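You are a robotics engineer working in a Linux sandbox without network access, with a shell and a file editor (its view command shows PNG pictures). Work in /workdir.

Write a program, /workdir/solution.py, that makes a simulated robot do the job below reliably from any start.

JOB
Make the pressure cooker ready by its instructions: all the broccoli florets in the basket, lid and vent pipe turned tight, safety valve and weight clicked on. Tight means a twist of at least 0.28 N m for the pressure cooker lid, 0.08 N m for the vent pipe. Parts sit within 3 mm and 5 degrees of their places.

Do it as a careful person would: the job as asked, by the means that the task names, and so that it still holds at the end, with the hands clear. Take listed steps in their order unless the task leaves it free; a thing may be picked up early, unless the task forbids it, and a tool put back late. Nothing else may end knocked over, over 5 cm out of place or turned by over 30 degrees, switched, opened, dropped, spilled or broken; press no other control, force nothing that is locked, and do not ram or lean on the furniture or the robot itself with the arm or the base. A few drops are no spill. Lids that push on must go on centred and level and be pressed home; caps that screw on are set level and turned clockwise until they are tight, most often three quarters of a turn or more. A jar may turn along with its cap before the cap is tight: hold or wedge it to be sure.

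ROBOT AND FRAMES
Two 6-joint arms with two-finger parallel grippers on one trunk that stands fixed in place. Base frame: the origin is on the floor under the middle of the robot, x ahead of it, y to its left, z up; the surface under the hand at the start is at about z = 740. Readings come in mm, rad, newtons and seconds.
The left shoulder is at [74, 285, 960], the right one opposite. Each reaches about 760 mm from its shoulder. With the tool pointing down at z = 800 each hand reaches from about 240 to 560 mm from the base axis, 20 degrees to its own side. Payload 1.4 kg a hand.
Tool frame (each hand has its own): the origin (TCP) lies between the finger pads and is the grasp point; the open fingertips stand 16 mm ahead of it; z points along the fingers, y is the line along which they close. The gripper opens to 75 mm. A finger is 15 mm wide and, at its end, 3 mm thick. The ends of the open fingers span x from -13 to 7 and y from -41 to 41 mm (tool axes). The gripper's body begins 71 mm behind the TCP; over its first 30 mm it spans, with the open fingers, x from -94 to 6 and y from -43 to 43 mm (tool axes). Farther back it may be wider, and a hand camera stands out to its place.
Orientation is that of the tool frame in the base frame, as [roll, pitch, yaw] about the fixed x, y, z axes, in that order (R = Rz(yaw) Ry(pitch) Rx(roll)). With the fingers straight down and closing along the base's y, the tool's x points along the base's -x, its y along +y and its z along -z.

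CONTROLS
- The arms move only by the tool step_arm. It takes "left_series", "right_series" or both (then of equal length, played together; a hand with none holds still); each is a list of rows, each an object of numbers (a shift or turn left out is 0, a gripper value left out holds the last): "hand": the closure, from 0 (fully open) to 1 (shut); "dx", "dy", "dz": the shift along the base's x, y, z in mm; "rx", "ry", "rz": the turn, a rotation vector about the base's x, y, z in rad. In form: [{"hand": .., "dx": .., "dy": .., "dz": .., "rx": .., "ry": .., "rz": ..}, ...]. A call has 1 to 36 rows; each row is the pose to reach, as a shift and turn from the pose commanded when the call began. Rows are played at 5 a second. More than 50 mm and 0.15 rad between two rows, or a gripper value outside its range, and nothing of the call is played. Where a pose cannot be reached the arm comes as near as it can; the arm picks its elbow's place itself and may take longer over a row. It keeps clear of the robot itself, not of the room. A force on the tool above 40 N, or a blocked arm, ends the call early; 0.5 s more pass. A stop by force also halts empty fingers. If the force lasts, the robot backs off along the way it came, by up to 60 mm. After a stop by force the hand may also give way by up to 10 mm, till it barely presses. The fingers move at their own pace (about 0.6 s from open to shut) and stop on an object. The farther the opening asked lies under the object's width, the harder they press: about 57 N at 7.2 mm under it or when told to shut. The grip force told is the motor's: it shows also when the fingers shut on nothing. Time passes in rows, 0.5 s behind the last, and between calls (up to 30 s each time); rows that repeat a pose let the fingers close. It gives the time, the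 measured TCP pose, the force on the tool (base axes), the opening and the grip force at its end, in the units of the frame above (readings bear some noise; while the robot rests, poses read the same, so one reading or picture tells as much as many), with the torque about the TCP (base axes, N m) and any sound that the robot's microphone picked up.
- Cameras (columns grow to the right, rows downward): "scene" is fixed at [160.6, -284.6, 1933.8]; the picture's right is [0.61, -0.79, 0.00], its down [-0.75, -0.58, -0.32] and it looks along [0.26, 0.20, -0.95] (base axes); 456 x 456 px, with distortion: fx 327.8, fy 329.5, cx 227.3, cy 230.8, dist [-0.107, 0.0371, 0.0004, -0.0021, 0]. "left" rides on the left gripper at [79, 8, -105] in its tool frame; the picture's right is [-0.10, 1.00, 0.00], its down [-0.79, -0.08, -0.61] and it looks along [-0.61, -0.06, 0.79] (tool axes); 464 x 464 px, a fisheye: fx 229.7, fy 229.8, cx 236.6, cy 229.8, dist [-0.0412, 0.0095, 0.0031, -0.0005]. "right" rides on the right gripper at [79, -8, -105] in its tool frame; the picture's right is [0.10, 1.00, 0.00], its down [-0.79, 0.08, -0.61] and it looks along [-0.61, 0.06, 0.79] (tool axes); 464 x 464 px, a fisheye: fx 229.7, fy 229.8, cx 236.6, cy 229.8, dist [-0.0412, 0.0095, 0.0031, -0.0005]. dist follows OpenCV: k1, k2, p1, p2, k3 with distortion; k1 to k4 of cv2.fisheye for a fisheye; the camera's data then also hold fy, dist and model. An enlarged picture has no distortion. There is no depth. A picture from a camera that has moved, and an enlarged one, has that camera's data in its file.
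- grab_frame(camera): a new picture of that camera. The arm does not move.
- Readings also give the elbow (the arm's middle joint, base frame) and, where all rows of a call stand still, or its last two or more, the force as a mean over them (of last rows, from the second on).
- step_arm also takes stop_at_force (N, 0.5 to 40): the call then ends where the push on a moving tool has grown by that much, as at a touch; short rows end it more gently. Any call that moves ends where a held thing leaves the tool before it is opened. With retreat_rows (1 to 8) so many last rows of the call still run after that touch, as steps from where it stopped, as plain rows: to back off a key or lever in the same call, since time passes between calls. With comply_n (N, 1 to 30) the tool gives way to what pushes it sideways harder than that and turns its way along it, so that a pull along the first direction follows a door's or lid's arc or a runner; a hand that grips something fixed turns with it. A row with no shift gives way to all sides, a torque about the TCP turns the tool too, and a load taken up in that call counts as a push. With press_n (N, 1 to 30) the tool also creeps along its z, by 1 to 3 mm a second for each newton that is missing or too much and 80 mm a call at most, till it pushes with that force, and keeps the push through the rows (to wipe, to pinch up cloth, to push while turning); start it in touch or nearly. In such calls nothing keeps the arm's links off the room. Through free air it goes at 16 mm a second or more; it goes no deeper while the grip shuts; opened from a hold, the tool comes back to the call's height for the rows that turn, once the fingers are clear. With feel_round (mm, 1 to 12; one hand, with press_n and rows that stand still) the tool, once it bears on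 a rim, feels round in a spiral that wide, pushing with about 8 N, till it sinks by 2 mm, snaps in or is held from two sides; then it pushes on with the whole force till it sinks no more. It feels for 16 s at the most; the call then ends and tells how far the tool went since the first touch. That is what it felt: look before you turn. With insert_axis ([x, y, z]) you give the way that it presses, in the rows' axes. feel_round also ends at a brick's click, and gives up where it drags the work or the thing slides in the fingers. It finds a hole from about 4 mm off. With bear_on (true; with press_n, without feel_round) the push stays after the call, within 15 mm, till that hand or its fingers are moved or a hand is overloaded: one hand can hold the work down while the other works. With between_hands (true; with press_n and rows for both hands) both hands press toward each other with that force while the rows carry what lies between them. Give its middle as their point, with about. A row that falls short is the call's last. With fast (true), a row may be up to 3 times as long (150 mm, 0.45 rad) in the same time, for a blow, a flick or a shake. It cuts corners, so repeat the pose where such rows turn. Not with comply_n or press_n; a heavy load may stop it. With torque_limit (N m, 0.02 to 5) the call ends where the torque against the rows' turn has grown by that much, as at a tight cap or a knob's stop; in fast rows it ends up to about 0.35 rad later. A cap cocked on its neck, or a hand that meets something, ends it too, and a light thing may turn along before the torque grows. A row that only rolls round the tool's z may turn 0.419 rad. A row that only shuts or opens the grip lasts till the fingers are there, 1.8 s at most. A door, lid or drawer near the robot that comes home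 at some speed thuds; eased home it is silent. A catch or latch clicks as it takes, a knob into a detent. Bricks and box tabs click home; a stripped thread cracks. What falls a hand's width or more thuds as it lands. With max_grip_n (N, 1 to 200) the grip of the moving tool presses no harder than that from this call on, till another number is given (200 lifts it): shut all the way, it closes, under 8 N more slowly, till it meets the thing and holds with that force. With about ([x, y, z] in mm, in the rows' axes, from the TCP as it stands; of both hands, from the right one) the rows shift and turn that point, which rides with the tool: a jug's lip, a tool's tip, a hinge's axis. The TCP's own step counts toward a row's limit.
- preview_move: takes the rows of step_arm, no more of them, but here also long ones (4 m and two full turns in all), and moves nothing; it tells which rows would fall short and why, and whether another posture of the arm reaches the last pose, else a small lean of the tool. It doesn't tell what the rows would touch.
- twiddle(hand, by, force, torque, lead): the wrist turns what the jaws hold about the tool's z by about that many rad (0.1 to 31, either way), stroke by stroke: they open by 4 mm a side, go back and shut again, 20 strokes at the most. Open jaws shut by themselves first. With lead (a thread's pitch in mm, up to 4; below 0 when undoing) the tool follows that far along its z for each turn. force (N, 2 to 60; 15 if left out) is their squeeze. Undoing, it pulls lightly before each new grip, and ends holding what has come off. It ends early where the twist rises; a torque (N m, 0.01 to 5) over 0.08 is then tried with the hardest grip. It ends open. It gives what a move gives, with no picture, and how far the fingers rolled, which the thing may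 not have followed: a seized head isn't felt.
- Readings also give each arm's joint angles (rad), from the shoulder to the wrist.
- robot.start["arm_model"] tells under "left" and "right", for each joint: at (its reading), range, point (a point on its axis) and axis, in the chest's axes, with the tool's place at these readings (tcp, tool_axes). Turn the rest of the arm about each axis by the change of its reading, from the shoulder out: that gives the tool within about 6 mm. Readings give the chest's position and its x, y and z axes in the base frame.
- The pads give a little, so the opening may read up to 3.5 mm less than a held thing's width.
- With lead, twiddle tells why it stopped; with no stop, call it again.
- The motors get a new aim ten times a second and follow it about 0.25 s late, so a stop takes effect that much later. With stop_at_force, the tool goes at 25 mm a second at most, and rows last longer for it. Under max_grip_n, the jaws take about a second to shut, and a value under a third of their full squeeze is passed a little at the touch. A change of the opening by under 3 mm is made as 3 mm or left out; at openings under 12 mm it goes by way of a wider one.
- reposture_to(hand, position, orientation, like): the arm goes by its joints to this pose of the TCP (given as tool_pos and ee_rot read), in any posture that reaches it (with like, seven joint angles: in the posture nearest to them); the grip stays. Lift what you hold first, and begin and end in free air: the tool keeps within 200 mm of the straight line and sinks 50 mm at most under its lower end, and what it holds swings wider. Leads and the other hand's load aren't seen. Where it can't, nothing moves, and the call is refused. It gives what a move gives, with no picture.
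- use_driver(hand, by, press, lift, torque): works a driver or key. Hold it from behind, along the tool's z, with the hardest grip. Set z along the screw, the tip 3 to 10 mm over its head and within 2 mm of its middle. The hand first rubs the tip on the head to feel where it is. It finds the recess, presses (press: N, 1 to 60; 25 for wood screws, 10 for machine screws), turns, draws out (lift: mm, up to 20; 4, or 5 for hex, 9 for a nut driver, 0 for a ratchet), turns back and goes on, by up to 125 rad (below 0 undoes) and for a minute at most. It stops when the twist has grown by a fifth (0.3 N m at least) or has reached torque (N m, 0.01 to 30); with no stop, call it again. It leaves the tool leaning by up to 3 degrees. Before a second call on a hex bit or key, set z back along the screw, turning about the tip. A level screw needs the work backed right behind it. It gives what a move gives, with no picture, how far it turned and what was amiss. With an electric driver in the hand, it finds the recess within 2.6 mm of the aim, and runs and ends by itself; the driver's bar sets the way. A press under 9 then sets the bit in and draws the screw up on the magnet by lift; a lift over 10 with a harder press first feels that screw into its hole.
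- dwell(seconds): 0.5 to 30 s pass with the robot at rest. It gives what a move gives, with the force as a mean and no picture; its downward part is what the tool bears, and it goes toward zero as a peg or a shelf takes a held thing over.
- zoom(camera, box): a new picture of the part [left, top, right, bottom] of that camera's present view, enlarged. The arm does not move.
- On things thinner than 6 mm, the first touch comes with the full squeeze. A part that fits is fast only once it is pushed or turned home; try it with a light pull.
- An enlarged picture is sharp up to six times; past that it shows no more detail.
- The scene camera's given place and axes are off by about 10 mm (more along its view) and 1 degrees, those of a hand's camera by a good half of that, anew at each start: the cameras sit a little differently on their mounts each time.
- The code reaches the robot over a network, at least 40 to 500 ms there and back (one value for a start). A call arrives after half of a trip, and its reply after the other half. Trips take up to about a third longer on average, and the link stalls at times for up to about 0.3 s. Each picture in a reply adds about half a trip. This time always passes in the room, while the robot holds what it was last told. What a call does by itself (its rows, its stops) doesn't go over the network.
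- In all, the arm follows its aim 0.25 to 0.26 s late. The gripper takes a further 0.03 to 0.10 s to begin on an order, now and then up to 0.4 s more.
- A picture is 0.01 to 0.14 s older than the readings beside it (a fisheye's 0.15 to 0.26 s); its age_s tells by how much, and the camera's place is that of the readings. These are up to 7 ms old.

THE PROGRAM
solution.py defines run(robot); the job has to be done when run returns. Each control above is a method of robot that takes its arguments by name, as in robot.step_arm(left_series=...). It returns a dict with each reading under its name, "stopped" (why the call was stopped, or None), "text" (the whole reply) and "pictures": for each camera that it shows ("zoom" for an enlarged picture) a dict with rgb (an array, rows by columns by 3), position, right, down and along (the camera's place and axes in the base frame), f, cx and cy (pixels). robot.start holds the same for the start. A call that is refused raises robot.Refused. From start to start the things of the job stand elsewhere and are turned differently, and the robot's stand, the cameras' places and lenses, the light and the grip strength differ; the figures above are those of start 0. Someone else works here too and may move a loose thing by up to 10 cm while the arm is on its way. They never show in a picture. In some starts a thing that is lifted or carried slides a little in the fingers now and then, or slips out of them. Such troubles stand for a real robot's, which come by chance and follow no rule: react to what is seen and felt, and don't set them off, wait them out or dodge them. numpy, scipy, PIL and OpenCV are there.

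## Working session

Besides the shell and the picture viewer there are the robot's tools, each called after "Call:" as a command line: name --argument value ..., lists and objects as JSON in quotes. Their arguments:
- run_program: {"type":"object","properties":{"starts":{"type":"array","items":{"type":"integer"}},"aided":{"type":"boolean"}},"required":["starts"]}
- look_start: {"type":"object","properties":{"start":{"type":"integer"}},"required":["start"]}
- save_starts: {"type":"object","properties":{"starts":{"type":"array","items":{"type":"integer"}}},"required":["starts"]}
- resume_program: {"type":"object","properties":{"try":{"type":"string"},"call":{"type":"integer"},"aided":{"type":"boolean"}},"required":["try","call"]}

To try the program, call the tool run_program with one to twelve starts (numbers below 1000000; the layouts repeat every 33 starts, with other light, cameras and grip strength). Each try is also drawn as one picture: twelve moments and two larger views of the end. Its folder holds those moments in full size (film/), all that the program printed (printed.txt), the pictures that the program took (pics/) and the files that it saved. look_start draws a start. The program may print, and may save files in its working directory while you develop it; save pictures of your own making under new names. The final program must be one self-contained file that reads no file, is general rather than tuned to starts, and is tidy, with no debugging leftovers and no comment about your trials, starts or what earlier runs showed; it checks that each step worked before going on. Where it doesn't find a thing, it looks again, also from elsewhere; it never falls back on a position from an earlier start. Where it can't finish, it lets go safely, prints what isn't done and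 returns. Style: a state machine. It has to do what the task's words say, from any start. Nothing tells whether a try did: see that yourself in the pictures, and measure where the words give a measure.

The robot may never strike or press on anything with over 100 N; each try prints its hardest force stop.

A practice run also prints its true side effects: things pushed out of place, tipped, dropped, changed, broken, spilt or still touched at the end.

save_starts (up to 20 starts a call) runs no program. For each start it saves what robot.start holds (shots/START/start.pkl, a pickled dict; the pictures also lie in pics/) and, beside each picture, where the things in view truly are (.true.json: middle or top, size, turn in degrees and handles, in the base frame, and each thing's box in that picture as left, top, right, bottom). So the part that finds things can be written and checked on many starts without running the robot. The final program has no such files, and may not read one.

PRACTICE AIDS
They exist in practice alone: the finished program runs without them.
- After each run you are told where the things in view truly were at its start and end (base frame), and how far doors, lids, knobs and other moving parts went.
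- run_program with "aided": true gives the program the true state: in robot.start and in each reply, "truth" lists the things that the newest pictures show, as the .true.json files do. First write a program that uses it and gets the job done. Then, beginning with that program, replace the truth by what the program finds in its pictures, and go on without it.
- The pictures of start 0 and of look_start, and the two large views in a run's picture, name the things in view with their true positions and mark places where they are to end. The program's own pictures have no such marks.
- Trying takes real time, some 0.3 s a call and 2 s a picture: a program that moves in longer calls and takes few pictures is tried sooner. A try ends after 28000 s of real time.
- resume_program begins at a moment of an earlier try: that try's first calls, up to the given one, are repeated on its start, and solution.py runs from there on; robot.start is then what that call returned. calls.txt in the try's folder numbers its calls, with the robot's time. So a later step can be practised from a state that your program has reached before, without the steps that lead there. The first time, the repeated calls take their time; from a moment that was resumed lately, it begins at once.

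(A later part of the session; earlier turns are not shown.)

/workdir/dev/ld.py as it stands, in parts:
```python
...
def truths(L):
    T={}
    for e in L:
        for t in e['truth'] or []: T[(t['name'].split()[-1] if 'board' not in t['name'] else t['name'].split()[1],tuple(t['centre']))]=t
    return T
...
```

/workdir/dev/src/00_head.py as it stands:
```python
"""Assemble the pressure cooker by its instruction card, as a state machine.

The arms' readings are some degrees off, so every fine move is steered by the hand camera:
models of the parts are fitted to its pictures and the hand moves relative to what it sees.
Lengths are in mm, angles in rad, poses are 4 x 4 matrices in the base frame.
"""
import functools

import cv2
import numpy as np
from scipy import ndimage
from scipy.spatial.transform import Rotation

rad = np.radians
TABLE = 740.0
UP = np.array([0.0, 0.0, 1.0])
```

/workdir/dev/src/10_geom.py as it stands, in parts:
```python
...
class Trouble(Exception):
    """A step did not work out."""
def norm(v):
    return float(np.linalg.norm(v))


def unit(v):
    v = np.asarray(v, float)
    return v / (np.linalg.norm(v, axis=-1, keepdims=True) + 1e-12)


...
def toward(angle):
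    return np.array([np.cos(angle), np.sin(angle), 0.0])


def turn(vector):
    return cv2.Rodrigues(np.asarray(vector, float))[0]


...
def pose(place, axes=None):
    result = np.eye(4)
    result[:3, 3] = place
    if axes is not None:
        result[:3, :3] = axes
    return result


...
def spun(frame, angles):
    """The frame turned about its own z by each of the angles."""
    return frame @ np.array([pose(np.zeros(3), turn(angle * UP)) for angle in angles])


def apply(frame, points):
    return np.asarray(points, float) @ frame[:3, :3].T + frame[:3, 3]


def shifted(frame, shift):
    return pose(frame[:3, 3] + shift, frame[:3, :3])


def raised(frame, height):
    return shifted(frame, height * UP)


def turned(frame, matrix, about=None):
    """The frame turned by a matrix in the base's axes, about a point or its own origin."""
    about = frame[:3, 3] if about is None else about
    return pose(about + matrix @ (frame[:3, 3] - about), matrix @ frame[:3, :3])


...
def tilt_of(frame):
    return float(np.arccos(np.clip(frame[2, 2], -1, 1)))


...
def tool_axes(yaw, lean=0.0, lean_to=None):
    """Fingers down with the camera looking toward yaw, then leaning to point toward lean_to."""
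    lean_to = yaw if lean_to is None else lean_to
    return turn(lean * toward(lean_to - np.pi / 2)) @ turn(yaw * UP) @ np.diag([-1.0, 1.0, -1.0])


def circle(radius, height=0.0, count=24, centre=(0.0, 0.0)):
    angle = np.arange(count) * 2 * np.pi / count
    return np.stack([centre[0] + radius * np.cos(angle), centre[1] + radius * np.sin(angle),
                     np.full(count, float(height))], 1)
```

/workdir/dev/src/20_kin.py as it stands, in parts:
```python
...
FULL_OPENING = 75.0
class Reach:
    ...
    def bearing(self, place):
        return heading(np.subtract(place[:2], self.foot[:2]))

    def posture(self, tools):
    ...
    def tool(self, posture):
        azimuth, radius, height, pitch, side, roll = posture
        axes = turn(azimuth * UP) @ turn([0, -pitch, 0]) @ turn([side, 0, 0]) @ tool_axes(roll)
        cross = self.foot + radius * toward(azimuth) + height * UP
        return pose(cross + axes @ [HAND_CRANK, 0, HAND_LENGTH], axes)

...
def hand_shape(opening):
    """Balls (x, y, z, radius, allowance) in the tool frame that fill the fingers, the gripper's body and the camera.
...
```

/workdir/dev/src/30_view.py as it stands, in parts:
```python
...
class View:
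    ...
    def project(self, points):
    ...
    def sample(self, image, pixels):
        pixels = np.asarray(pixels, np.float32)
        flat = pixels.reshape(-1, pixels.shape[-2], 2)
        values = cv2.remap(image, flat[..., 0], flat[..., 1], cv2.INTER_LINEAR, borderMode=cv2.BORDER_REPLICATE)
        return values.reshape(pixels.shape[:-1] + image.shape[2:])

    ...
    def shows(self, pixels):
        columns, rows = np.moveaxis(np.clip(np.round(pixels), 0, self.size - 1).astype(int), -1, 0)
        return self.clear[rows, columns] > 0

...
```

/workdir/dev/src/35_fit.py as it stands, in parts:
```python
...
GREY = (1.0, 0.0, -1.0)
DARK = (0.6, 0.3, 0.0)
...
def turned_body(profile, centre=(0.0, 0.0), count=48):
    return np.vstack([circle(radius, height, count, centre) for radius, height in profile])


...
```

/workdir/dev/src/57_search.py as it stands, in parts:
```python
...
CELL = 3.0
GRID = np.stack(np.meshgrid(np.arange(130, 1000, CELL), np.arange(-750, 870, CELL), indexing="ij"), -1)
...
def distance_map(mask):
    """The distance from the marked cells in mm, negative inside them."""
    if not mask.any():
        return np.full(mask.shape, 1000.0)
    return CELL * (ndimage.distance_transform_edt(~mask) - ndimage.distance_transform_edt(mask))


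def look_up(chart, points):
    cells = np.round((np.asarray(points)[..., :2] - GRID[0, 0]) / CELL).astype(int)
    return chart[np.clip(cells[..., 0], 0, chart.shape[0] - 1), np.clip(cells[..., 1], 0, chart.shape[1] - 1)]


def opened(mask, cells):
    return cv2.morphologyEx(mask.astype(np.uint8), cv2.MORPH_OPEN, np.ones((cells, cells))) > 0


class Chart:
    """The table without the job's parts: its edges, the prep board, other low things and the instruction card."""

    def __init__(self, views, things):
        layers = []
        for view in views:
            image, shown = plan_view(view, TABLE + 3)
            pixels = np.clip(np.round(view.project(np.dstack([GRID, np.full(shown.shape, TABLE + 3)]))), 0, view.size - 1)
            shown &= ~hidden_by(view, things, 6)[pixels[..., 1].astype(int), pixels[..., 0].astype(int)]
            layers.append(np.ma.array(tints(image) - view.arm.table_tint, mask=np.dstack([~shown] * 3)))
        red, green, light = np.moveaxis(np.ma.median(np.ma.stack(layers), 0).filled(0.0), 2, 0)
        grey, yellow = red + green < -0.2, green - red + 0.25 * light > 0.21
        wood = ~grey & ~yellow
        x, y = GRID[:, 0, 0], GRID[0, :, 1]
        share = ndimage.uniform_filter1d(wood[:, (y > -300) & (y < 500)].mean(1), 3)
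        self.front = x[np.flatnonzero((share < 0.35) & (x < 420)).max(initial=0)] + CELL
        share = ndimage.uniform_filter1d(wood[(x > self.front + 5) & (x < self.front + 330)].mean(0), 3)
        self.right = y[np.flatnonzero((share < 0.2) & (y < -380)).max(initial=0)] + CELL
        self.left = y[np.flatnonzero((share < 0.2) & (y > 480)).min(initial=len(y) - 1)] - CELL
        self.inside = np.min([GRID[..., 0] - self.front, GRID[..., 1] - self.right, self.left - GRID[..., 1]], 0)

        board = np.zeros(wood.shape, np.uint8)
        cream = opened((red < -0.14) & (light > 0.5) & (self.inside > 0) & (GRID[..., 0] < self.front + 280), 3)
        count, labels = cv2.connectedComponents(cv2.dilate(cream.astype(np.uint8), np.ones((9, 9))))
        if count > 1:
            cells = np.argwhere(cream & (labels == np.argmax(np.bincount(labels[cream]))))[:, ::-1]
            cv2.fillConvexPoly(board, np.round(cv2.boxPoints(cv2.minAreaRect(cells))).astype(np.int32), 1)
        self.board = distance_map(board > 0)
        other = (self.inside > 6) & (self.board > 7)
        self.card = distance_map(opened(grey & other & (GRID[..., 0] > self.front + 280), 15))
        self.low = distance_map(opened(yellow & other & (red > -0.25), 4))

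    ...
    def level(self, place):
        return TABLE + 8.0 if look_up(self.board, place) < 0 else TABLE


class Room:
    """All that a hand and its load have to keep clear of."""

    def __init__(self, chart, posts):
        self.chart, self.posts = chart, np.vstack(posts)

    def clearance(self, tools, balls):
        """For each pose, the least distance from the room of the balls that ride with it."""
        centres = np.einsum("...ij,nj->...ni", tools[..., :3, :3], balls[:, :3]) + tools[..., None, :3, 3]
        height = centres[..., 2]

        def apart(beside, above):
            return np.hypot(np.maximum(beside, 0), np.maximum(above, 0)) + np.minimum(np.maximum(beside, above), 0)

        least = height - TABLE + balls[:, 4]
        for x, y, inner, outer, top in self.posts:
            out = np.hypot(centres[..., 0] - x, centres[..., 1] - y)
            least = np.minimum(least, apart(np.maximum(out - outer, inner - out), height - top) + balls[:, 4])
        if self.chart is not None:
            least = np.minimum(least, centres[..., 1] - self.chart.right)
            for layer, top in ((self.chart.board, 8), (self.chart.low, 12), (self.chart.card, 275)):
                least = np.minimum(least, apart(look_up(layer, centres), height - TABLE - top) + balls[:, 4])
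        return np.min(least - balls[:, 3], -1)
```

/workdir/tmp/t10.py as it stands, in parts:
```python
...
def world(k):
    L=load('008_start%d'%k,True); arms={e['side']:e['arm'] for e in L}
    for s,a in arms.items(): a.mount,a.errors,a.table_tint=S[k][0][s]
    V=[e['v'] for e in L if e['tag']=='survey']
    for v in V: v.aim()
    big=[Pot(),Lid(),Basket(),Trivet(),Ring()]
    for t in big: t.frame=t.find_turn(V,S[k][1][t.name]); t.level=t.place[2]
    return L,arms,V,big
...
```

View /workdir/tmp/a.png

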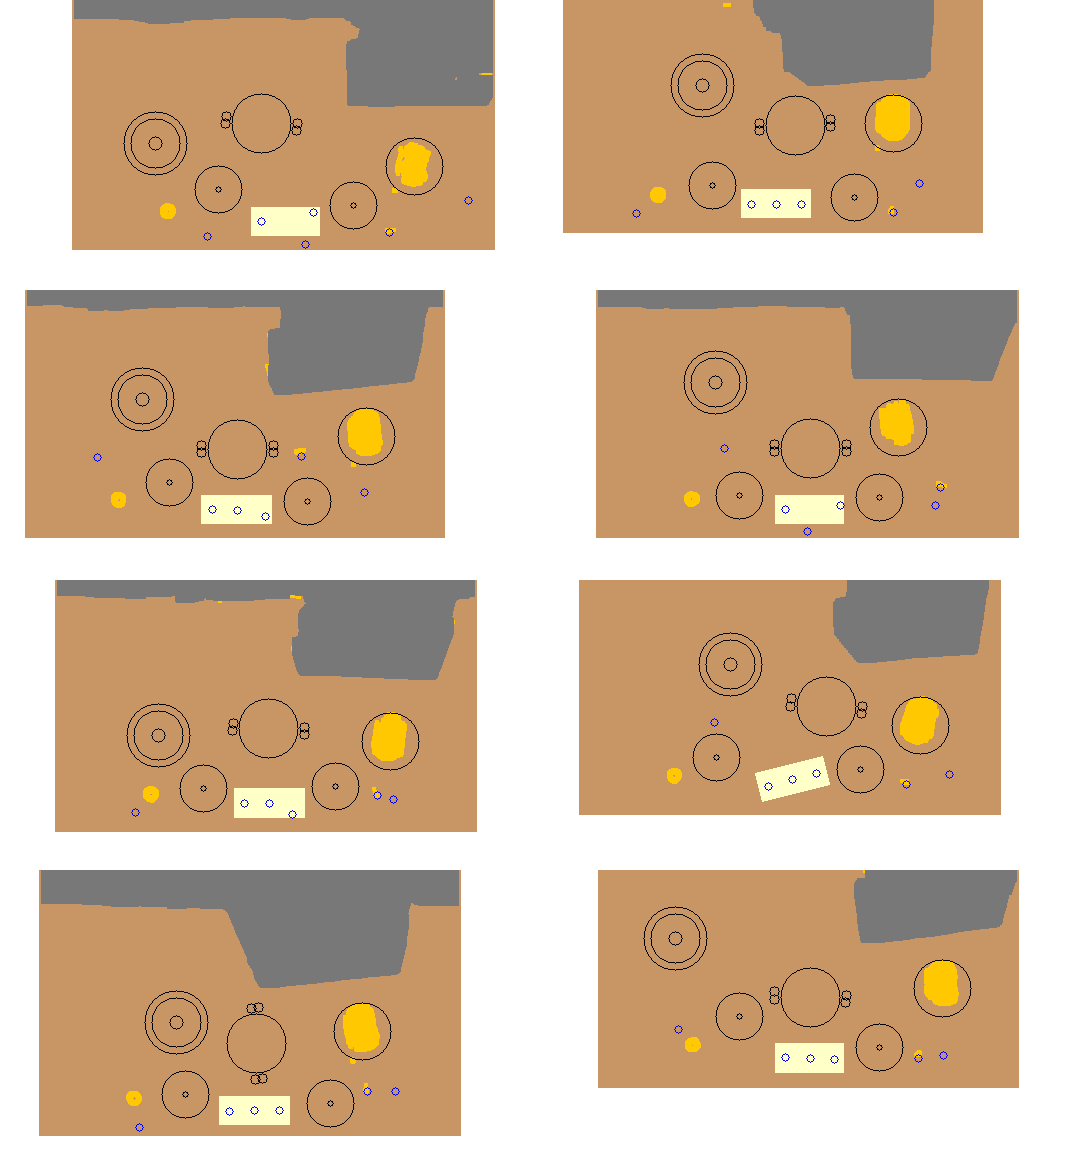

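```bash
cd /workdir/dev && python3 - <<'E'
def sub(f,a,b,cnt=1):
    s=open(f).read(); assert a in s,(f,a); open(f,'w').write(s.replace(a,b,cnt))
sub('src/57_search.py',"    def __init__(self, views, things):\n        layers","    def __init__(self, views, things, drying_place):\n        layers")
sub('src/57_search.py',"        self.low = distance_map(opened(yellow & other & (red > -0.25), 4))",
"""        _, labels = cv2.connectedComponents(opened(yellow & other & (red > -0.25), 4).astype(np.uint8))
        low = (labels > 0) & (np.bincount(labels.ravel())[labels] * CELL ** 2 > 800)
        self.low = distance_map(low | (np.linalg.norm(GRID - drying_place[:2], axis=2) < 100))""")
sub('src/45_things.py','''    def hull(self, margin=0.0):
        return apply(self.frame, turned_body(''','''    def balls(self):
        """Balls in the thing's frame that stand for it while it is carried."""
        if self.small:
            return np.array([[0, 0, self.top / 2, max(self.radius, self.top / 2), 0]])
        middles = np.vstack([circle(self.radius - 5, 5, 24), circle(self.radius / 2, 5, 8)])
        return np.column_stack([middles, np.tile([5.0, 0.0], (len(middles), 1))])

    def hull(self, margin=0.0):
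        return apply(self.frame, turned_body(''')
sub('src/45_things.py','''        """The frames that the thing might as well have, and what speaks against each."""
        return spun(self.frame, self.symmetry), np.zeros(len(self.symmetry))
''','''XX''')
s=open('src/45_things.py').read()
s=s.replace('''    def stances(self):
XX''','''    def stances(self, frame):
        """The frames that a thing in this frame might as well have, and what speaks against each."""
        if tilt_of(frame) > rad(45):
            return spun(frame, np.arctan2(frame[2, 1], frame[2, 0]) + np.array([0, np.pi])), np.zeros(2)
        return spun(frame, self.symmetry), np.zeros(len(self.symmetry))

    def lying_frame(self, place, level, yaw):
        """The frame of the thing on its side, with its middle over that place and its top toward yaw."""
        return pose([*(place[:2] - self.top / 2 * toward(yaw)[:2]), level + self.flank], turn(yaw * UP) @ LYING)
''')
s=s.replace('''    def stances(self):
        return spun(self.frame, ALL_ROUND), 9''','''    def stances(self, frame):
        return spun(frame, ALL_ROUND), 9''')
open('src/45_things.py','w').write(s)
sub('src/10_geom.py','''def raised(frame, height):
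    return shifted(frame, height * UP)
''','''def raised(frame, height):
    return pose(height * UP) @ frame


def backed(tool, distance):
    return tool @ pose(-distance * UP)
''')
E
cat > src/60_plan.py <<'E'


# ---------------------------------------------------------------- planning grips, stopovers and the pot's way

HOVER = 60.0
STOPOVER = 7.0
Move = collections.namedtuple("Move", "arm tool spot cost")


def effort(arm, tools, room, opening):
    """What speaks against each pose of the tool; infinite where it is out of reach or would hit something."""
    slack = np.min([arm.slack(tools), arm.slack(backed(tools, HOVER)) + 6, arm.slack(raised(tools, 25)) + 6], 0)
    cost, within = np.full(slack.shape, np.inf), slack > 4
    tools, balls = tools[within], hand_shape(opening)
    clearance = np.minimum(room.clearance(tools, balls), room.clearance(backed(tools, HOVER / 2), balls))
    strain = (np.maximum(24 - slack[within], 0) / 5 + np.maximum(14 - clearance, 0) / 2
              + 4 * np.arccos(np.clip(-tools[:, 2, 2], -1, 1)) + 0.6 * np.abs(arm.reach.posture(tools)[5]))
    cost[within] = np.where(clearance > 1, strain, np.inf)
    return cost


def margins(points, chart, posts):
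    """How far the points are from everything that stands on the table, and from its edges."""
    least = np.min([look_up(layer, points) for layer in (chart.inside, chart.card, chart.low)], 0)
    for x, y, _, outer, _ in posts:
        least = np.minimum(least, np.hypot(points[..., 0] - x, points[..., 1] - y) - outer)
    return least


def free_spots(thing, room, feet, keep_off):
    """Frames in which the thing could be set down, on the table or on the board, and what speaks against each."""
    points = GRID[::3, ::3].reshape(-1, 2)
    board = look_up(room.chart.board, points)
    margin = margins(points, room.chart, np.vstack([room.posts, keep_off])) - thing.radius
    margin = np.minimum(margin, np.where(board > 0, board - thing.radius, 1.5 * (-board - min(thing.radius, 22))))
    distance = np.min([np.linalg.norm(points - foot[:2], axis=1) for foot in feet], 0)
    spots, taken = [], np.zeros(len(points), bool)
    for index in np.argsort(distance / 20 - np.minimum(margin, 45)):
        if margin[index] > 8 and distance[index] < 640 and not taken[index]:
            taken |= np.linalg.norm(points - points[index], axis=1) < 40
            spots.append((pose([*points[index], room.chart.level(points[index])]), max(35 - margin[index], 0) / 6))
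    return spots


def plan_move(thing, arms, room, goal=None, keep_off=None):
    """The first move of the easiest way to bring the thing to one of the goal's frames in the first arm's hand.

    With keep_off, posts that mark ground to be cleared, the thing is to be set down somewhere else.
    """
    grips, drawbacks, fitting = (np.array(part) for part in zip(*thing.grips()))

    def rate(arm, frame, level):
        stances, against = thing.stances(frame)
        tools = stances[:, None] @ grips
        cost = effort(arm, tools, room.beside(thing.posts_at(frame, level)[1:]), thing.opening) + against[:, None]
        return cost.min(0), tools[cost.argmin(0), np.arange(len(grips))]

    finish = np.where(fitting, drawbacks, np.inf)
    if goal is not None:
        finish += effort(arms[0], goal[:, None] @ grips, room, thing.release).min(0)
    here = [rate(arm, thing.frame, thing.level) for arm in arms]
    total = here[0][0] + finish
    best = Move(arms[0], here[0][1][total.argmin()], None, total.min() if keep_off is None else np.inf)
    if best.cost > finish.min() + STOPOVER + 3:
        spots = free_spots(thing, room, [arm.reach.foot for arm in arms], NO_POSTS if keep_off is None else keep_off)
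        spots = [(frame, spot[2, 3], against) for spot, against in spots for frame in thing.rests(spot)]
        there = [np.array([rate(arm, frame, level)[0] + against for frame, level, against in spots]).reshape(-1, len(grips))
                 for arm in arms]
        onward = np.min(there[0] + finish, 1)
        for costs in there * 2 if keep_off is None else []:
            leaving = np.min(costs + onward[:, None], 0, initial=np.inf) + drawbacks + STOPOVER
            onward = np.minimum(onward, np.min(costs + leaving, 1))
        for arm, (cost, tools), costs in zip(arms, here, there):
            total = cost + drawbacks + costs + onward[:, None] + STOPOVER
            if total.min(initial=np.inf) < best.cost:
                spot, index = np.unravel_index(total.argmin(), total.shape)
                best = Move(arm, tools[index], spots[spot][:2], total.min())
    if best.cost == np.inf:
        raise Trouble("there is no way to take the " + thing.name)
    return best


def plan_way(pot, foot, chart, loose):
    """Points along which to slide the pot to where the arm works best, and the loose things that are in the way."""
    ground = np.min([chart.inside + 16, chart.board, chart.low, chart.card - 45], 0) - 80
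    points = GRID[::2, ::2].reshape(-1, 2)
    distance = np.linalg.norm(points - foot[:2], axis=1)
    ends = points[(look_up(ground, points) > 8) & (distance > 290) & (distance < 430)]
    if not len(ends):
        raise Trouble("there is no room for the pot within reach")
    shares = np.linspace(0, 1, 21)[:, None]
    across = unit(ends - pot.place[:2])[:, ::-1] * [1, -1]
    bows = np.arange(-120, 121, 15)
    ways = (pot.place[:2] + shares * (ends - pot.place[:2])[:, None, None]
            + bows[:, None, None] * np.sin(np.pi * shares) * across[:, None, None])
    room = look_up(ground, ways)
    room = np.min(room + np.maximum(22 - room[..., :1], 0) * np.maximum(1 - 4 * shares[:, 0], 0), 2)
    distance = np.linalg.norm(ends - foot[:2], axis=1)[:, None]
    cost = (np.maximum(22 - room, 0) ** 2 / 25 + np.abs(bows) / 60 + np.linalg.norm(ends - pot.place[:2], axis=1)[:, None] / 80
            + np.maximum(np.abs(distance - 345) - 20, 0) ** 2 / 250)
    gaps = []
    for thing in loose:
        apart = np.linalg.norm(ways - thing.middle[:2], axis=3)
        passing = np.min(apart - np.minimum(80 + thing.radius + 14, apart[..., :1] - 2 + 40 * shares[:, 0]), 2)
        gaps.append(np.minimum(passing, apart[..., -1] - (150 if thing.small else 0)))
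        cost += np.where(gaps[-1] < 0, 12 if thing.radius > 90 else 6, np.maximum(15 - gaps[-1], 0) / 8)
    best = np.unravel_index(cost.argmin(), cost.shape)
    return ways[best], [thing for thing, spare in zip(loose, gaps) if spare[best] < 0]
E
python3 - <<'E'
def sub(f,a,b,cnt=1):
    s=open(f).read(); assert a in s,(f,a); open(f,'w').write(s.replace(a,b,cnt))
sub('src/00_head.py','import functools','import collections\nimport functools')
sub('src/57_search.py','''        self.chart, self.posts = chart, np.vstack(posts)
''','''        self.chart, self.posts = chart, np.vstack([NO_POSTS, *posts])

    def beside(self, posts):
        return Room(self.chart, [self.posts, posts])
''')
sub('src/57_search.py','''class Room:''','''NO_POSTS = np.zeros((0, 5))


class Room:''')
E
cat > src/45_things.py <<'E'


# ---------------------------------------------------------------- the things and how each is seen and held

SOLID = -1000.0
STEEL, WOOD, RUBBER = (-0.9, -0.24), (-0.3, 1.0), (-3.0, -0.75)
ALL_ROUND = rad(np.arange(0, 360, 10))
LYING = turn([0, np.pi / 2, 0]) @ turn([0, 0, np.pi / 6])


def grip(point, depth, lean, yaw=0.0):
    """The tool's pose when it pinches the point that far ahead of the TCP. Leaning forward raises its heel."""
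    axes = tool_axes(rad(yaw), rad(lean))
    return pose(point - depth * axes[:, 2], axes)


def is_lying(frame):
    return tilt_of(frame) > rad(45)


class Thing:
    """A part, and where it was last seen. Its frame has the origin under its middle and z up.

    posts are upright tubes (x, y, inner and outer radius, top) that stand for it in planning; the hand may touch the
    first. Its edges are fitted about the point at the pivot's height. The fingers open to "opening" to take it and to
    "release" to let go, and read a "width" while they hold it.
    """
    name, radius, top, pivot = "", 0.0, 0.0, 0.0
    width, opening, release, squeeze = (0.0, 0.0), FULL_OPENING, FULL_OPENING, 60.0
    leans, fitting_lean = (0, 10, -10, 20, -20, 30, -30, 38, 45), 90
    symmetry = ALL_ROUND
    small, flank = False, None

    def __init__(self):
        self.frame, self.level, self.mark, self.fitted = None, TABLE, object(), False

    @property
    def place(self):
        return self.frame[:3, 3]

    @property
    def middle(self):
        return apply(self.frame, self.pivot * UP)

    def posts(self):
        return [(0, 0, SOLID, self.radius, self.top)]

    def posts_at(self, frame, level):
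        if self.flank and is_lying(frame):
            return np.array([[*apply(frame, self.top / 2 * UP)[:2], SOLID, np.hypot(self.radius, self.top / 2),
                              level + 2 * self.radius]])
        posts = np.array(self.posts(), float)
        posts[:, :2] = apply(frame, posts[:, :3] * [1, 1, 0])[:, :2]
        posts[:, 4] += frame[2, 3]
        return posts

    def balls(self):
        """Balls in the thing's frame that stand for it while it is carried."""
        if self.small:
            return np.array([[0, 0, self.top / 2, max(self.radius, self.top / 2), 0]])
        middles = np.vstack([circle(self.radius - 5, 5, 24), circle(self.radius / 2, 5, 8)])
        return np.column_stack([middles, np.tile([5.0, 0.0], (len(middles), 1))])

    def hull(self, margin=0.0):
        return apply(self.frame, turned_body([(self.radius + margin, 0), (self.radius + margin, self.top)], count=16))

    def grips(self):
        """Grips in the thing's frame, what speaks against each, and whether it serves to put the thing in place."""
        return [(self.grip(lean), 0.0, abs(lean) <= self.fitting_lean) for lean in self.leans]

    def stances(self, frame):
        """The frames that a thing in this frame might as well have, and what speaks against each."""
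        if is_lying(frame):
            return spun(frame, np.arctan2(frame[2, 1], frame[2, 0]) + np.array([0, np.pi])), np.zeros(2)
        return spun(frame, self.symmetry), np.zeros(len(self.symmetry))

    def lying_frames(self, spot, count):
        """Frames of the thing on its side, with its middle over the spot."""
        return [pose(spot + self.flank * UP - self.top / 2 * toward(yaw), turn(yaw * UP) @ LYING)
                for yaw in np.arange(count) * 2 * np.pi / count]

    def rests(self, spot):
        """The frames in which the thing may be set down on a spot."""
        if self.flank and is_lying(self.frame):
            return [spot] + self.lying_frames(spot[:3, 3], 8)
        return [spot] if len(self.symmetry) > 3 else spun(spot, rad([0, 40, 80]))

    def find_turn(self, views, frame):
        return frame


def turn_by_contrast(views, frame, angles, inside, outside, colour):
    """The frame turned to where the points inside differ most from those outside in that colour."""
    frames, gains = spun(frame, angles), np.zeros(len(angles))
    for view in views:
        pixels = [view.project(np.array([apply(one, points) for one in frames])) for points in (inside, outside)]
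        change = (view.sample(view.sharp, pixels[1]) - view.sample(view.sharp, pixels[0])) @ colour
        gains += np.mean(np.clip(change, -0.3, 1.0) * view.shows(pixels[0]) * view.shows(pixels[1]), 1)
    return frames[np.argmax(ndimage.gaussian_filter1d(gains, 2, mode="wrap"))]


class Pot(Thing):
    name, radius, top, pivot = "pot", 92.0, 114.0, 112.0
    width, opening, release = (11.0, 24.0), 42.0, 42.0
    bands = [(55, 112, *STEEL)]
    edges = staticmethod(pot_edges)

    def posts(self):
        return [(0, 0, 77, 92, 114)] + [(x, y, SOLID, 16, 87) for x in (-107, 107) for y in (-11, 11)]

    def hull(self, margin=0.0):
        handles = [(x, y, z) for x in (-124 - margin, 124 + margin) for y in (-26, 26) for z in (68, 88)]
        return np.vstack([super().hull(margin), apply(self.frame, handles)])

    def grips(self):
        brim = np.array([0, 84.5, 109])
        return [(turned(grip(brim, 2, lean, yaw), turn([rad(-skew), 0, 0]), brim), skew / 5, True)
                for lean in (0, 15, 30) for yaw in (0, 180) for skew in (0, 10, 20, 30, 38)]

    def find_turn(self, views, frame):
        inside = np.array([(x, y, 80) for x in (-114, -104, 104, 114) for y in (-20, -10, 0, 10, 20)], float)
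        outside = inside @ turn(rad(45) * UP)
        return turn_by_contrast(views, frame, rad(np.arange(-90, 90, 3)), inside, outside, np.add(GREY, DARK))


class Trivet(Thing):
    name, radius, top, pivot = "trivet", 73.0, 25.0, 23.0
    width, opening, release = (0.8, 6.5), 20.0, 14.0
    symmetry = rad([0, 120, 240])
    bands = [(45, 23, *WOOD), (85, 23, *WOOD), (70.5, 23, -0.75, 0.2)]
    edges = staticmethod(trivet_edges)

    def posts(self):
        return [(0, 0, SOLID, 11, 25), (0, 0, 68, 73, 25)]

    def grips(self):
        inward = [(grip([-26, 0, 21], 7, lean), 0.0, 0 < lean < 20) for lean in (10, 16, 4, 25, 35, 45, -15)]
        return inward + [(grip([-40, 0, 21], 7, lean, 180), 2.0, False) for lean in (0, 15, 30, 45)]

    def find_turn(self, views, frame):
        spokes = spun(np.eye(4), self.symmetry)
        inside, outside = (np.vstack([apply(spoke, [(-out, side, 24) for out in range(18, 62, 4) for side in sides])
                                      for spoke in spokes]) for sides in ((0, 0), (-7, 7)))
        return turn_by_contrast(views, frame, rad(np.arange(-60, 60, 1.0)), inside, outside, GREY)


class Basket(Thing):
    name, radius, top, pivot = "basket", 73.0, 74.0, 40.0
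    width, opening, release = (13.0, 22.0), 42.0, 32.0
    bands = [(50, 40, *STEEL), (85, 40, *WOOD)]
    edges = staticmethod(basket_edges)

    def posts(self):
        return [(0, 0, SOLID, 10, 74), (0, 0, 66, 73, 40)]

    def grip(self, lean):
        return grip([0, 0, 65], 5, lean)


class Ring(Thing):
    name, radius, top, pivot = "ring", 87.0, 9.0, 4.5
    width, opening, release, squeeze = (3.0, 12.0), 26.0, 17.0, 25.0
    bands = [(82.5, 4.5, *RUBBER)]
    edges = staticmethod(ring_edges)

    def posts(self):
        return [(0, 0, 78, 87, 9)]

    def grips(self):
        return [(grip([0, 82.5, 4.5], 13.5 + lean / 15, lean, yaw), lean / 8, True)
                for lean in (0, 15, 30) for yaw in (0, 180)]


class Lid(Thing):
    name, radius, top, pivot = "lid", 98.0, 58.0, 14.0
    width, opening, release = (36.0, 49.0), 66.0, 60.0
    leans = (0, 10, -10, 20, 30, 38, 45, 52)
    bands = [(60, 24, *STEEL), (110, 14, *WOOD)]
    edges = staticmethod(lid_edges)

    def posts(self):
        return [(0, 0, SOLID, 23, 58), (0, 0, SOLID, 76, 25), (0, 0, SOLID, 98, 16)]

    def grip(self, lean):
        return grip([0, 0, 47], 3, lean)


class Floret(Thing):
    """It lies on its side with the stem along its x; the origin is under its head."""
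    name, radius, top, pivot, small = "floret", 28.0, 41.0, 21.0, True
    width, opening, release, squeeze = (24.0, 58.0), 70.0, 58.0, 4.5
    area = (500, 3200)

    @staticmethod
    def coloured(tint):
        return (tint[..., 0] < -0.36) & (tint[..., 1] > 0.1)

    def grip(self, lean):
        return grip([0, 0, 20], 4, lean)

    def stances(self, frame):
        return spun(frame, ALL_ROUND), 9 * np.abs(np.sin(ALL_ROUND)) ** 1.5


class Fitting(Thing):
    """A small part that goes onto the lid upright, and may be found lying on its flank."""
    small, fitting_lean = True, 0
    leans = (0, 15, -15, 30, 40, 45, 50, 55, -35, -40, -45, -50, 75, -75, 90, -90)


class Valve(Fitting):
    name, radius, top, pivot, flank = "safety valve", 9.0, 20.0, 14.0, 9.0
    width, opening, release = (14.0, 20.5), 38.0, 30.0
    area = (170, 700)
    edges = staticmethod(valve_edges)

    @staticmethod
    def coloured(tint):
        return tint[..., 0] > 0.42

    def grip(self, lean):
        return grip([0, 0, 14], 10 + abs(lean) / 30, lean)


class Weight(Fitting):
    name, radius, top, pivot, flank = "weight", 15.0, 33.0, 22.0, 15.0
    width, opening, release = (26.0, 32.5), 50.0, 42.0
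    area = (330, 1500)
    edges = staticmethod(weight_edges)

    @staticmethod
    def coloured(tint):
        warmth = tint[..., 0] + tint[..., 1]
        return (warmth < -0.15) & (warmth + 0.4 * tint[..., 2] < -0.42) & (tint[..., 2] < -0.25) & (tint[..., 0] > -0.4)

    def grip(self, lean):
        return grip([0, 0, 13], 8, lean)


class Pipe(Fitting):
    name, radius, top, pivot, flank = "vent pipe", 10.0, 32.0, 12.0, 8.5
    width, opening, release = (5.0, 21.0), 32.0, 24.0
    area = (130, 800)
    edges = staticmethod(pipe_edges)

    @staticmethod
    def coloured(tint):
        return (tint[..., 1] > 0.31) & (np.abs(tint[..., 0]) < 0.25)

    def grip(self, lean):
        return grip([0, 0, 24], 8 + abs(lean) / 20, lean)
E
cat > /workdir/tmp/t11.py <<'E'
import sys; sys.path.insert(0,'dev'); sys.path.insert(0,'tmp')
from t10 import *
ims=[]
for k in S:
    L,arms,V,big=world(k); TT=truths(L); pot,lid,basket,trivet,ring=big
    C=Chart(V,big[:4],ring.place); A=[arms['left'],arms['right']]
    small=[]
    for cls,n in ((Valve,1),(Pipe,1),(Weight,1),(Floret,3)):
        tr=[t for kk,t in TT.items() if kk[0]==cls.name.split()[-1]]
        for t in tr[:n]:
            th=cls(); th.level=C.level(t['centre']); th.frame=pose([*t['centre'][:2],th.level],turn(rad(t['yaw']-90)*UP))
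            if cls is Pipe: th.frame=th.lying_frames(th.place,36)[int(round((t['yaw']-90)/10))%36]
            small.append(th)
    things=big+small
    room=lambda *w: Room(C,[t.posts_at(t.frame,t.level) for t in things if t not in w])
    t0=time.time()
    way,block=plan_way(pot,A[0].reach.foot,C,things[1:])
    print(k,'W',way[-1],round(A[0].reach.distance(way[-1])),[b.name for b in block],'%.1fs'%(time.time()-t0))
    im=np.full(C.board.shape+(3,),255,np.uint8); im[C.inside>0]=(200,150,100); im[C.board<0]=(255,255,200); im[C.low<0]=(255,200,0); im[C.card<0]=(120,120,120)
    px=lambda p: tuple(int(q) for q in ((np.array(p[:2])-GRID[0,0])/CELL)[::-1])
    def draw(t,col):
        for x,y,i,o,top in t.posts_at(t.frame,t.level): cv2.circle(im,px((x,y)),int(o/CELL),col,1)
    for t in things: draw(t,(0,0,0))
    for p in way: cv2.circle(im,px(p),1,(255,0,0),-1)
    off=np.array([[*p,SOLID,95,0] for p in way]+[[*way[-1],SOLID,140,0]])
    def desc(m): 
        p=m.arm.reach.posture(m.tool); return '%s cost %.1f lean %.0f roll %.0f spot %s'%(m.arm.side,m.cost,np.degrees(np.arccos(-m.tool[2,2])),np.degrees(p[5]),None if m.spot is None else (m.spot[0][:3,3].round(),is_lying(m.spot[0])))
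    for b in block:
        t0=time.time()
        try:
            m=plan_move(b,A,room(b),None,off); print('   park',b.name,desc(m),'%.1fs'%(time.time()-t0)); b.frame,b.level=m.spot; draw(b,(0,0,255))
        except Trouble as e: print('   park',e)
    pot.frame=pose([*way[-1],TABLE],turn(A[0].reach.bearing(way[-1])*UP)); draw(pot,(255,0,0))
    for t,z,r in [(trivet,5,0),(basket,30,0)]+[(f,33,38) for f in small[3:]]+[(ring,112,0),(lid,110,0),(small[1],136,52),(small[0],140,52),(small[2],155,52)]:
        goal=spun(pot.frame@pose([r,0,z]),ALL_ROUND)
        if t.name=='floret': goal=spun(pot.frame,ALL_ROUND)@pose([r,0,z])
        out=[]; t0=time.time()
        try:
            for n in range(4):
                m=plan_move(t,A,room(t),goal); out.append(desc(m))
                if m.spot is None: break
                t.frame,t.level=m.spot; draw(t,(0,120,0))
        except Trouble as e: out.append(str(e))
        print('   ',t.name,' | '.join(out),'%.1fs'%(time.time()-t0))
        t.frame=goal[0]
    ims.append(im[::-1,::-1])
cv2.imwrite('tmp/a.png',np.vstack([np.hstack(ims[i:i+2]) for i in range(0,len(ims),2)])[...,::-1])
E
cd /workdir && python3 tmp/t11.py
```

```text
0 W [442. 240.] 387 ['trivet'] 0.1s
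   park trivet left cost 7.9 lean 4 roll -9 spot (array([355., 546., 740.]), np.False_) 0.1s
    trivet left cost 1.4 lean 10 roll 0 spot None 0.0s
    basket left cost 5.2 lean 30 roll -3 spot None 0.0s
    floret there is no way to take the floret 0.0s
    floret there is no way to take the floret 0.0s
    floret there is no way to take the floret 0.0s
    ring right cost 19.6 lean 0 roll -0 spot (array([508., -48., 740.]), np.False_) | left cost 7.7 lean 0 roll 71 spot None 0.3s
    lid left cost 2.8 lean 20 roll -1 spot None 0.0s
    vent pipe right cost 29.6 lean 0 roll 10 spot (array([348., -37., 756.]), np.True_) | right cost 19.5 lean 45 roll 3 spot (array([337., -48., 748.]), np.False_) | left cost 4.0 lean 0 roll 1 spot None 13.2s
    safety valve left cost 17.0 lean 15 roll -95 spot (array([301., 501., 740.]), np.False_) | left cost 6.6 lean 0 roll 0 spot None 3.1s
    weight right cost 19.3 lean 0 roll 22 spot (array([337., -48., 748.]), np.False_) | left cost 9.0 lean 0 roll 1 spot None 2.8s
2 W [424. 390.] 375 ['trivet'] 0.0s
   park trivet left cost 10.6 lean 16 roll -28 spot (array([472., 645., 740.]), np.False_) 0.2s
    trivet left cost 3.5 lean 10 roll 0 spot None 0.0s
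    basket left cost 2.8 lean 20 roll -3 spot None 0.0s
    floret there is no way to take the floret 0.0s
    floret there is no way to take the floret 0.0s
    floret there is no way to take the floret 0.0s
    ring right cost 20.0 lean 0 roll -97 spot (array([436., -75., 740.]), np.False_) | left cost 7.5 lean 0 roll 45 spot None 0.4s
    lid there is no way to take the lid 0.3s
    vent pipe right cost 20.5 lean 45 roll 60 spot (array([391., 132., 748.]), np.False_) | left cost 3.4 lean 0 roll -3 spot None 6.1s
    safety valve left cost 5.9 lean 0 roll 2 spot None 0.0s
    weight right cost 18.4 lean 0 roll 3 spot (array([364., -30., 740.]), np.False_) | left cost 8.3 lean 0 roll -2 spot None 2.5s
3 W [418. 378.] 366 ['trivet'] 0.0s
   park trivet left cost 8.3 lean 4 roll -23 spot (array([373., 654., 740.]), np.False_) 0.2s
    trivet left cost 1.5 lean 10 roll -9 spot None 0.0s
    basket left cost 0.7 lean 0 roll 64 spot None 0.0s
    floret there is no way to take the floret 0.0s
    floret there is no way to take the floret 0.0s
    floret there is no way to take the floret 0.0s
    ring right cost 19.7 lean 0 roll -27 spot (array([373., -84., 740.]), np.False_) | left cost 7.2 lean 0 roll 20 spot None 0.3s
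    lid left cost 7.3 lean 45 roll 23 spot None 0.0s
    vent pipe right cost 19.6 lean 45 roll -9 spot (array([337.,  87., 748.]), np.False_) | left cost 3.1 lean 0 roll -2 spot None 7.3s
    safety valve left cost 9.1 lean 0 roll -95 spot None 0.0s
    weight right cost 17.9 lean 0 roll -0 spot (array([319., -75., 740.]), np.False_) | left cost 7.9 lean 0 roll -4 spot None 2.8s
4 W [370. 288.] 310 ['trivet'] 0.1s
   park trivet left cost 8.0 lean 4 roll -12 spot (array([373., 555., 740.]), np.False_) 0.4s
    trivet left cost 1.4 lean 10 roll 1 spot None 0.0s
    basket left cost 4.2 lean 30 roll 5 spot None 0.0s
    floret there is no way to take the floret 0.0s
    floret there is no way to take the floret 0.0s
    floret there is no way to take the floret 0.0s
    ring right cost 20.3 lean 0 roll 51 spot (array([517.,  24., 740.]), np.False_) | left cost 7.5 lean 0 roll -49 spot None 0.5s
    lid left cost 7.7 lean 52 roll -3 spot None 0.0s
    vent pipe right cost 18.2 lean 45 roll -14 spot (array([337.,  33., 748.]), np.False_) | left cost 1.0 lean 0 roll 4 spot None 7.4s
    safety valve left cost 4.9 lean 0 roll 70 spot None 0.0s
    weight right cost 13.8 lean 0 roll -1 spot (array([337.,  33., 748.]), np.False_) | left cost 3.8 lean 0 roll 4 spot None 3.0s
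5 W [460. 216.] 409 ['trivet'] 0.1s
   park trivet left cost 7.9 lean 4 roll -2 spot (array([409., 573., 740.]), np.False_) 0.2s
    trivet left cost 1.4 lean 10 roll 2 spot None 0.0s
    basket left cost 3.7 lean 20 roll 4 spot None 0.0s
    floret there is no way to take the floret 0.0s
    floret there is no way to take the floret 0.0s
    floret there is no way to take the floret 0.0s
    ring right cost 19.7 lean 0 roll 0 spot (array([508., -21., 740.]), np.False_) | left cost 7.7 lean 0 roll 57 spot None 0.3s
    lid left cost 1.4 lean 10 roll -1 spot None 0.0s
    vent pipe there is no way to take the vent pipe 0.0s
    safety valve there is no way to take the safety valve 0.0s
    weight there is no way to take the weight 0.0s
6 W [430. 342.] 372 ['trivet'] 0.0s
   park trivet left cost 7.9 lean 4 roll -5 spot (array([418., 609., 740.]), np.False_) 0.2s
    trivet left cost 1.4 lean 10 roll -1 spot None 0.0s
    basket left cost 3.1 lean 20 roll -4 spot None 0.0s
    floret there is no way to take the floret 0.0s
    floret there is no way to take the floret 0.0s
    floret there is no way to take the floret 0.0s
    ring right cost 14.0 lean 0 roll 36 spot (array([418.,  51., 748.]), np.False_) | left cost 4.0 lean 0 roll -4 spot None 0.3s
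    lid left cost 11.0 lean 52 roll 0 spot None 0.4s
    vent pipe right cost 29.9 lean 0 roll -28 spot (array([420.,  31., 756.]), np.True_) | left cost 18.8 lean 45 roll -8 spot (array([400., 132., 748.]), np.False_) | left cost 3.2 lean 0 roll -3 spot None 12.0s
    safety valve there is no way to take the safety valve 2.6s
    weight right cost 18.5 lean 0 roll 4 spot (array([346., -30., 740.]), np.False_) | left cost 8.2 lean 0 roll -1 spot None 2.3s
10 W [430. 162.] 395 [] 0.1s
    trivet left cost 1.5 lean 10 roll -13 spot None 0.0s
    basket left cost 0.9 lean 0 roll -84 spot None 0.0s
    floret there is no way to take the floret 0.0s
    floret there is no way to take the floret 0.0s
    floret there is no way to take the floret 0.0s
    ring right cost 23.8 lean 0 roll 9 spot (array([ 310., -111.,  740.]), np.False_) | left cost 7.2 lean 0 roll 18 spot None 0.3s
    lid left cost 1.4 lean 10 roll -5 spot None 0.0s
    vent pipe right cost 21.7 lean 45 roll 86 spot (array([274.,  51., 748.]), np.False_) | left cost 4.6 lean 0 roll -1 spot None 8.2s
    safety valve left cost 7.1 lean 0 roll -0 spot None 0.0s
    weight there is no way to take the weight 0.0s
11 W [430. 294.] 370 ['trivet'] 0.0s
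   park trivet left cost 8.5 lean 4 roll -31 spot (array([463., 582., 740.]), np.False_) 0.2s
    trivet left cost 1.4 lean 10 roll 5 spot None 0.0s
    basket left cost 5.3 lean 38 roll -2 spot None 0.0s
    floret there is no way to take the floret 0.0s
    floret there is no way to take the floret 0.0s
    floret there is no way to take the floret 0.0s
    ring right cost 20.8 lean 0 roll -92 spot (array([445., -12., 748.]), np.False_) | left cost 4.3 lean 0 roll -30 spot None 0.3s
    lid there is no way to take the lid 0.2s
    vent pipe right cost 30.2 lean 0 roll 21 spot (array([438., -23., 756.]), np.True_) | left cost 18.8 lean 45 roll -4 spot (array([436.,  78., 748.]), np.False_) | left cost 3.1 lean 0 roll 1 spot None 10.6s
    safety valve left cost 6.3 lean 0 roll -67 spot None 0.0s
    weight right cost 19.4 lean 0 roll -1 spot (array([436.,  24., 748.]), np.False_) | left cost 8.5 lean 0 roll 43 spot None 2.1s
```

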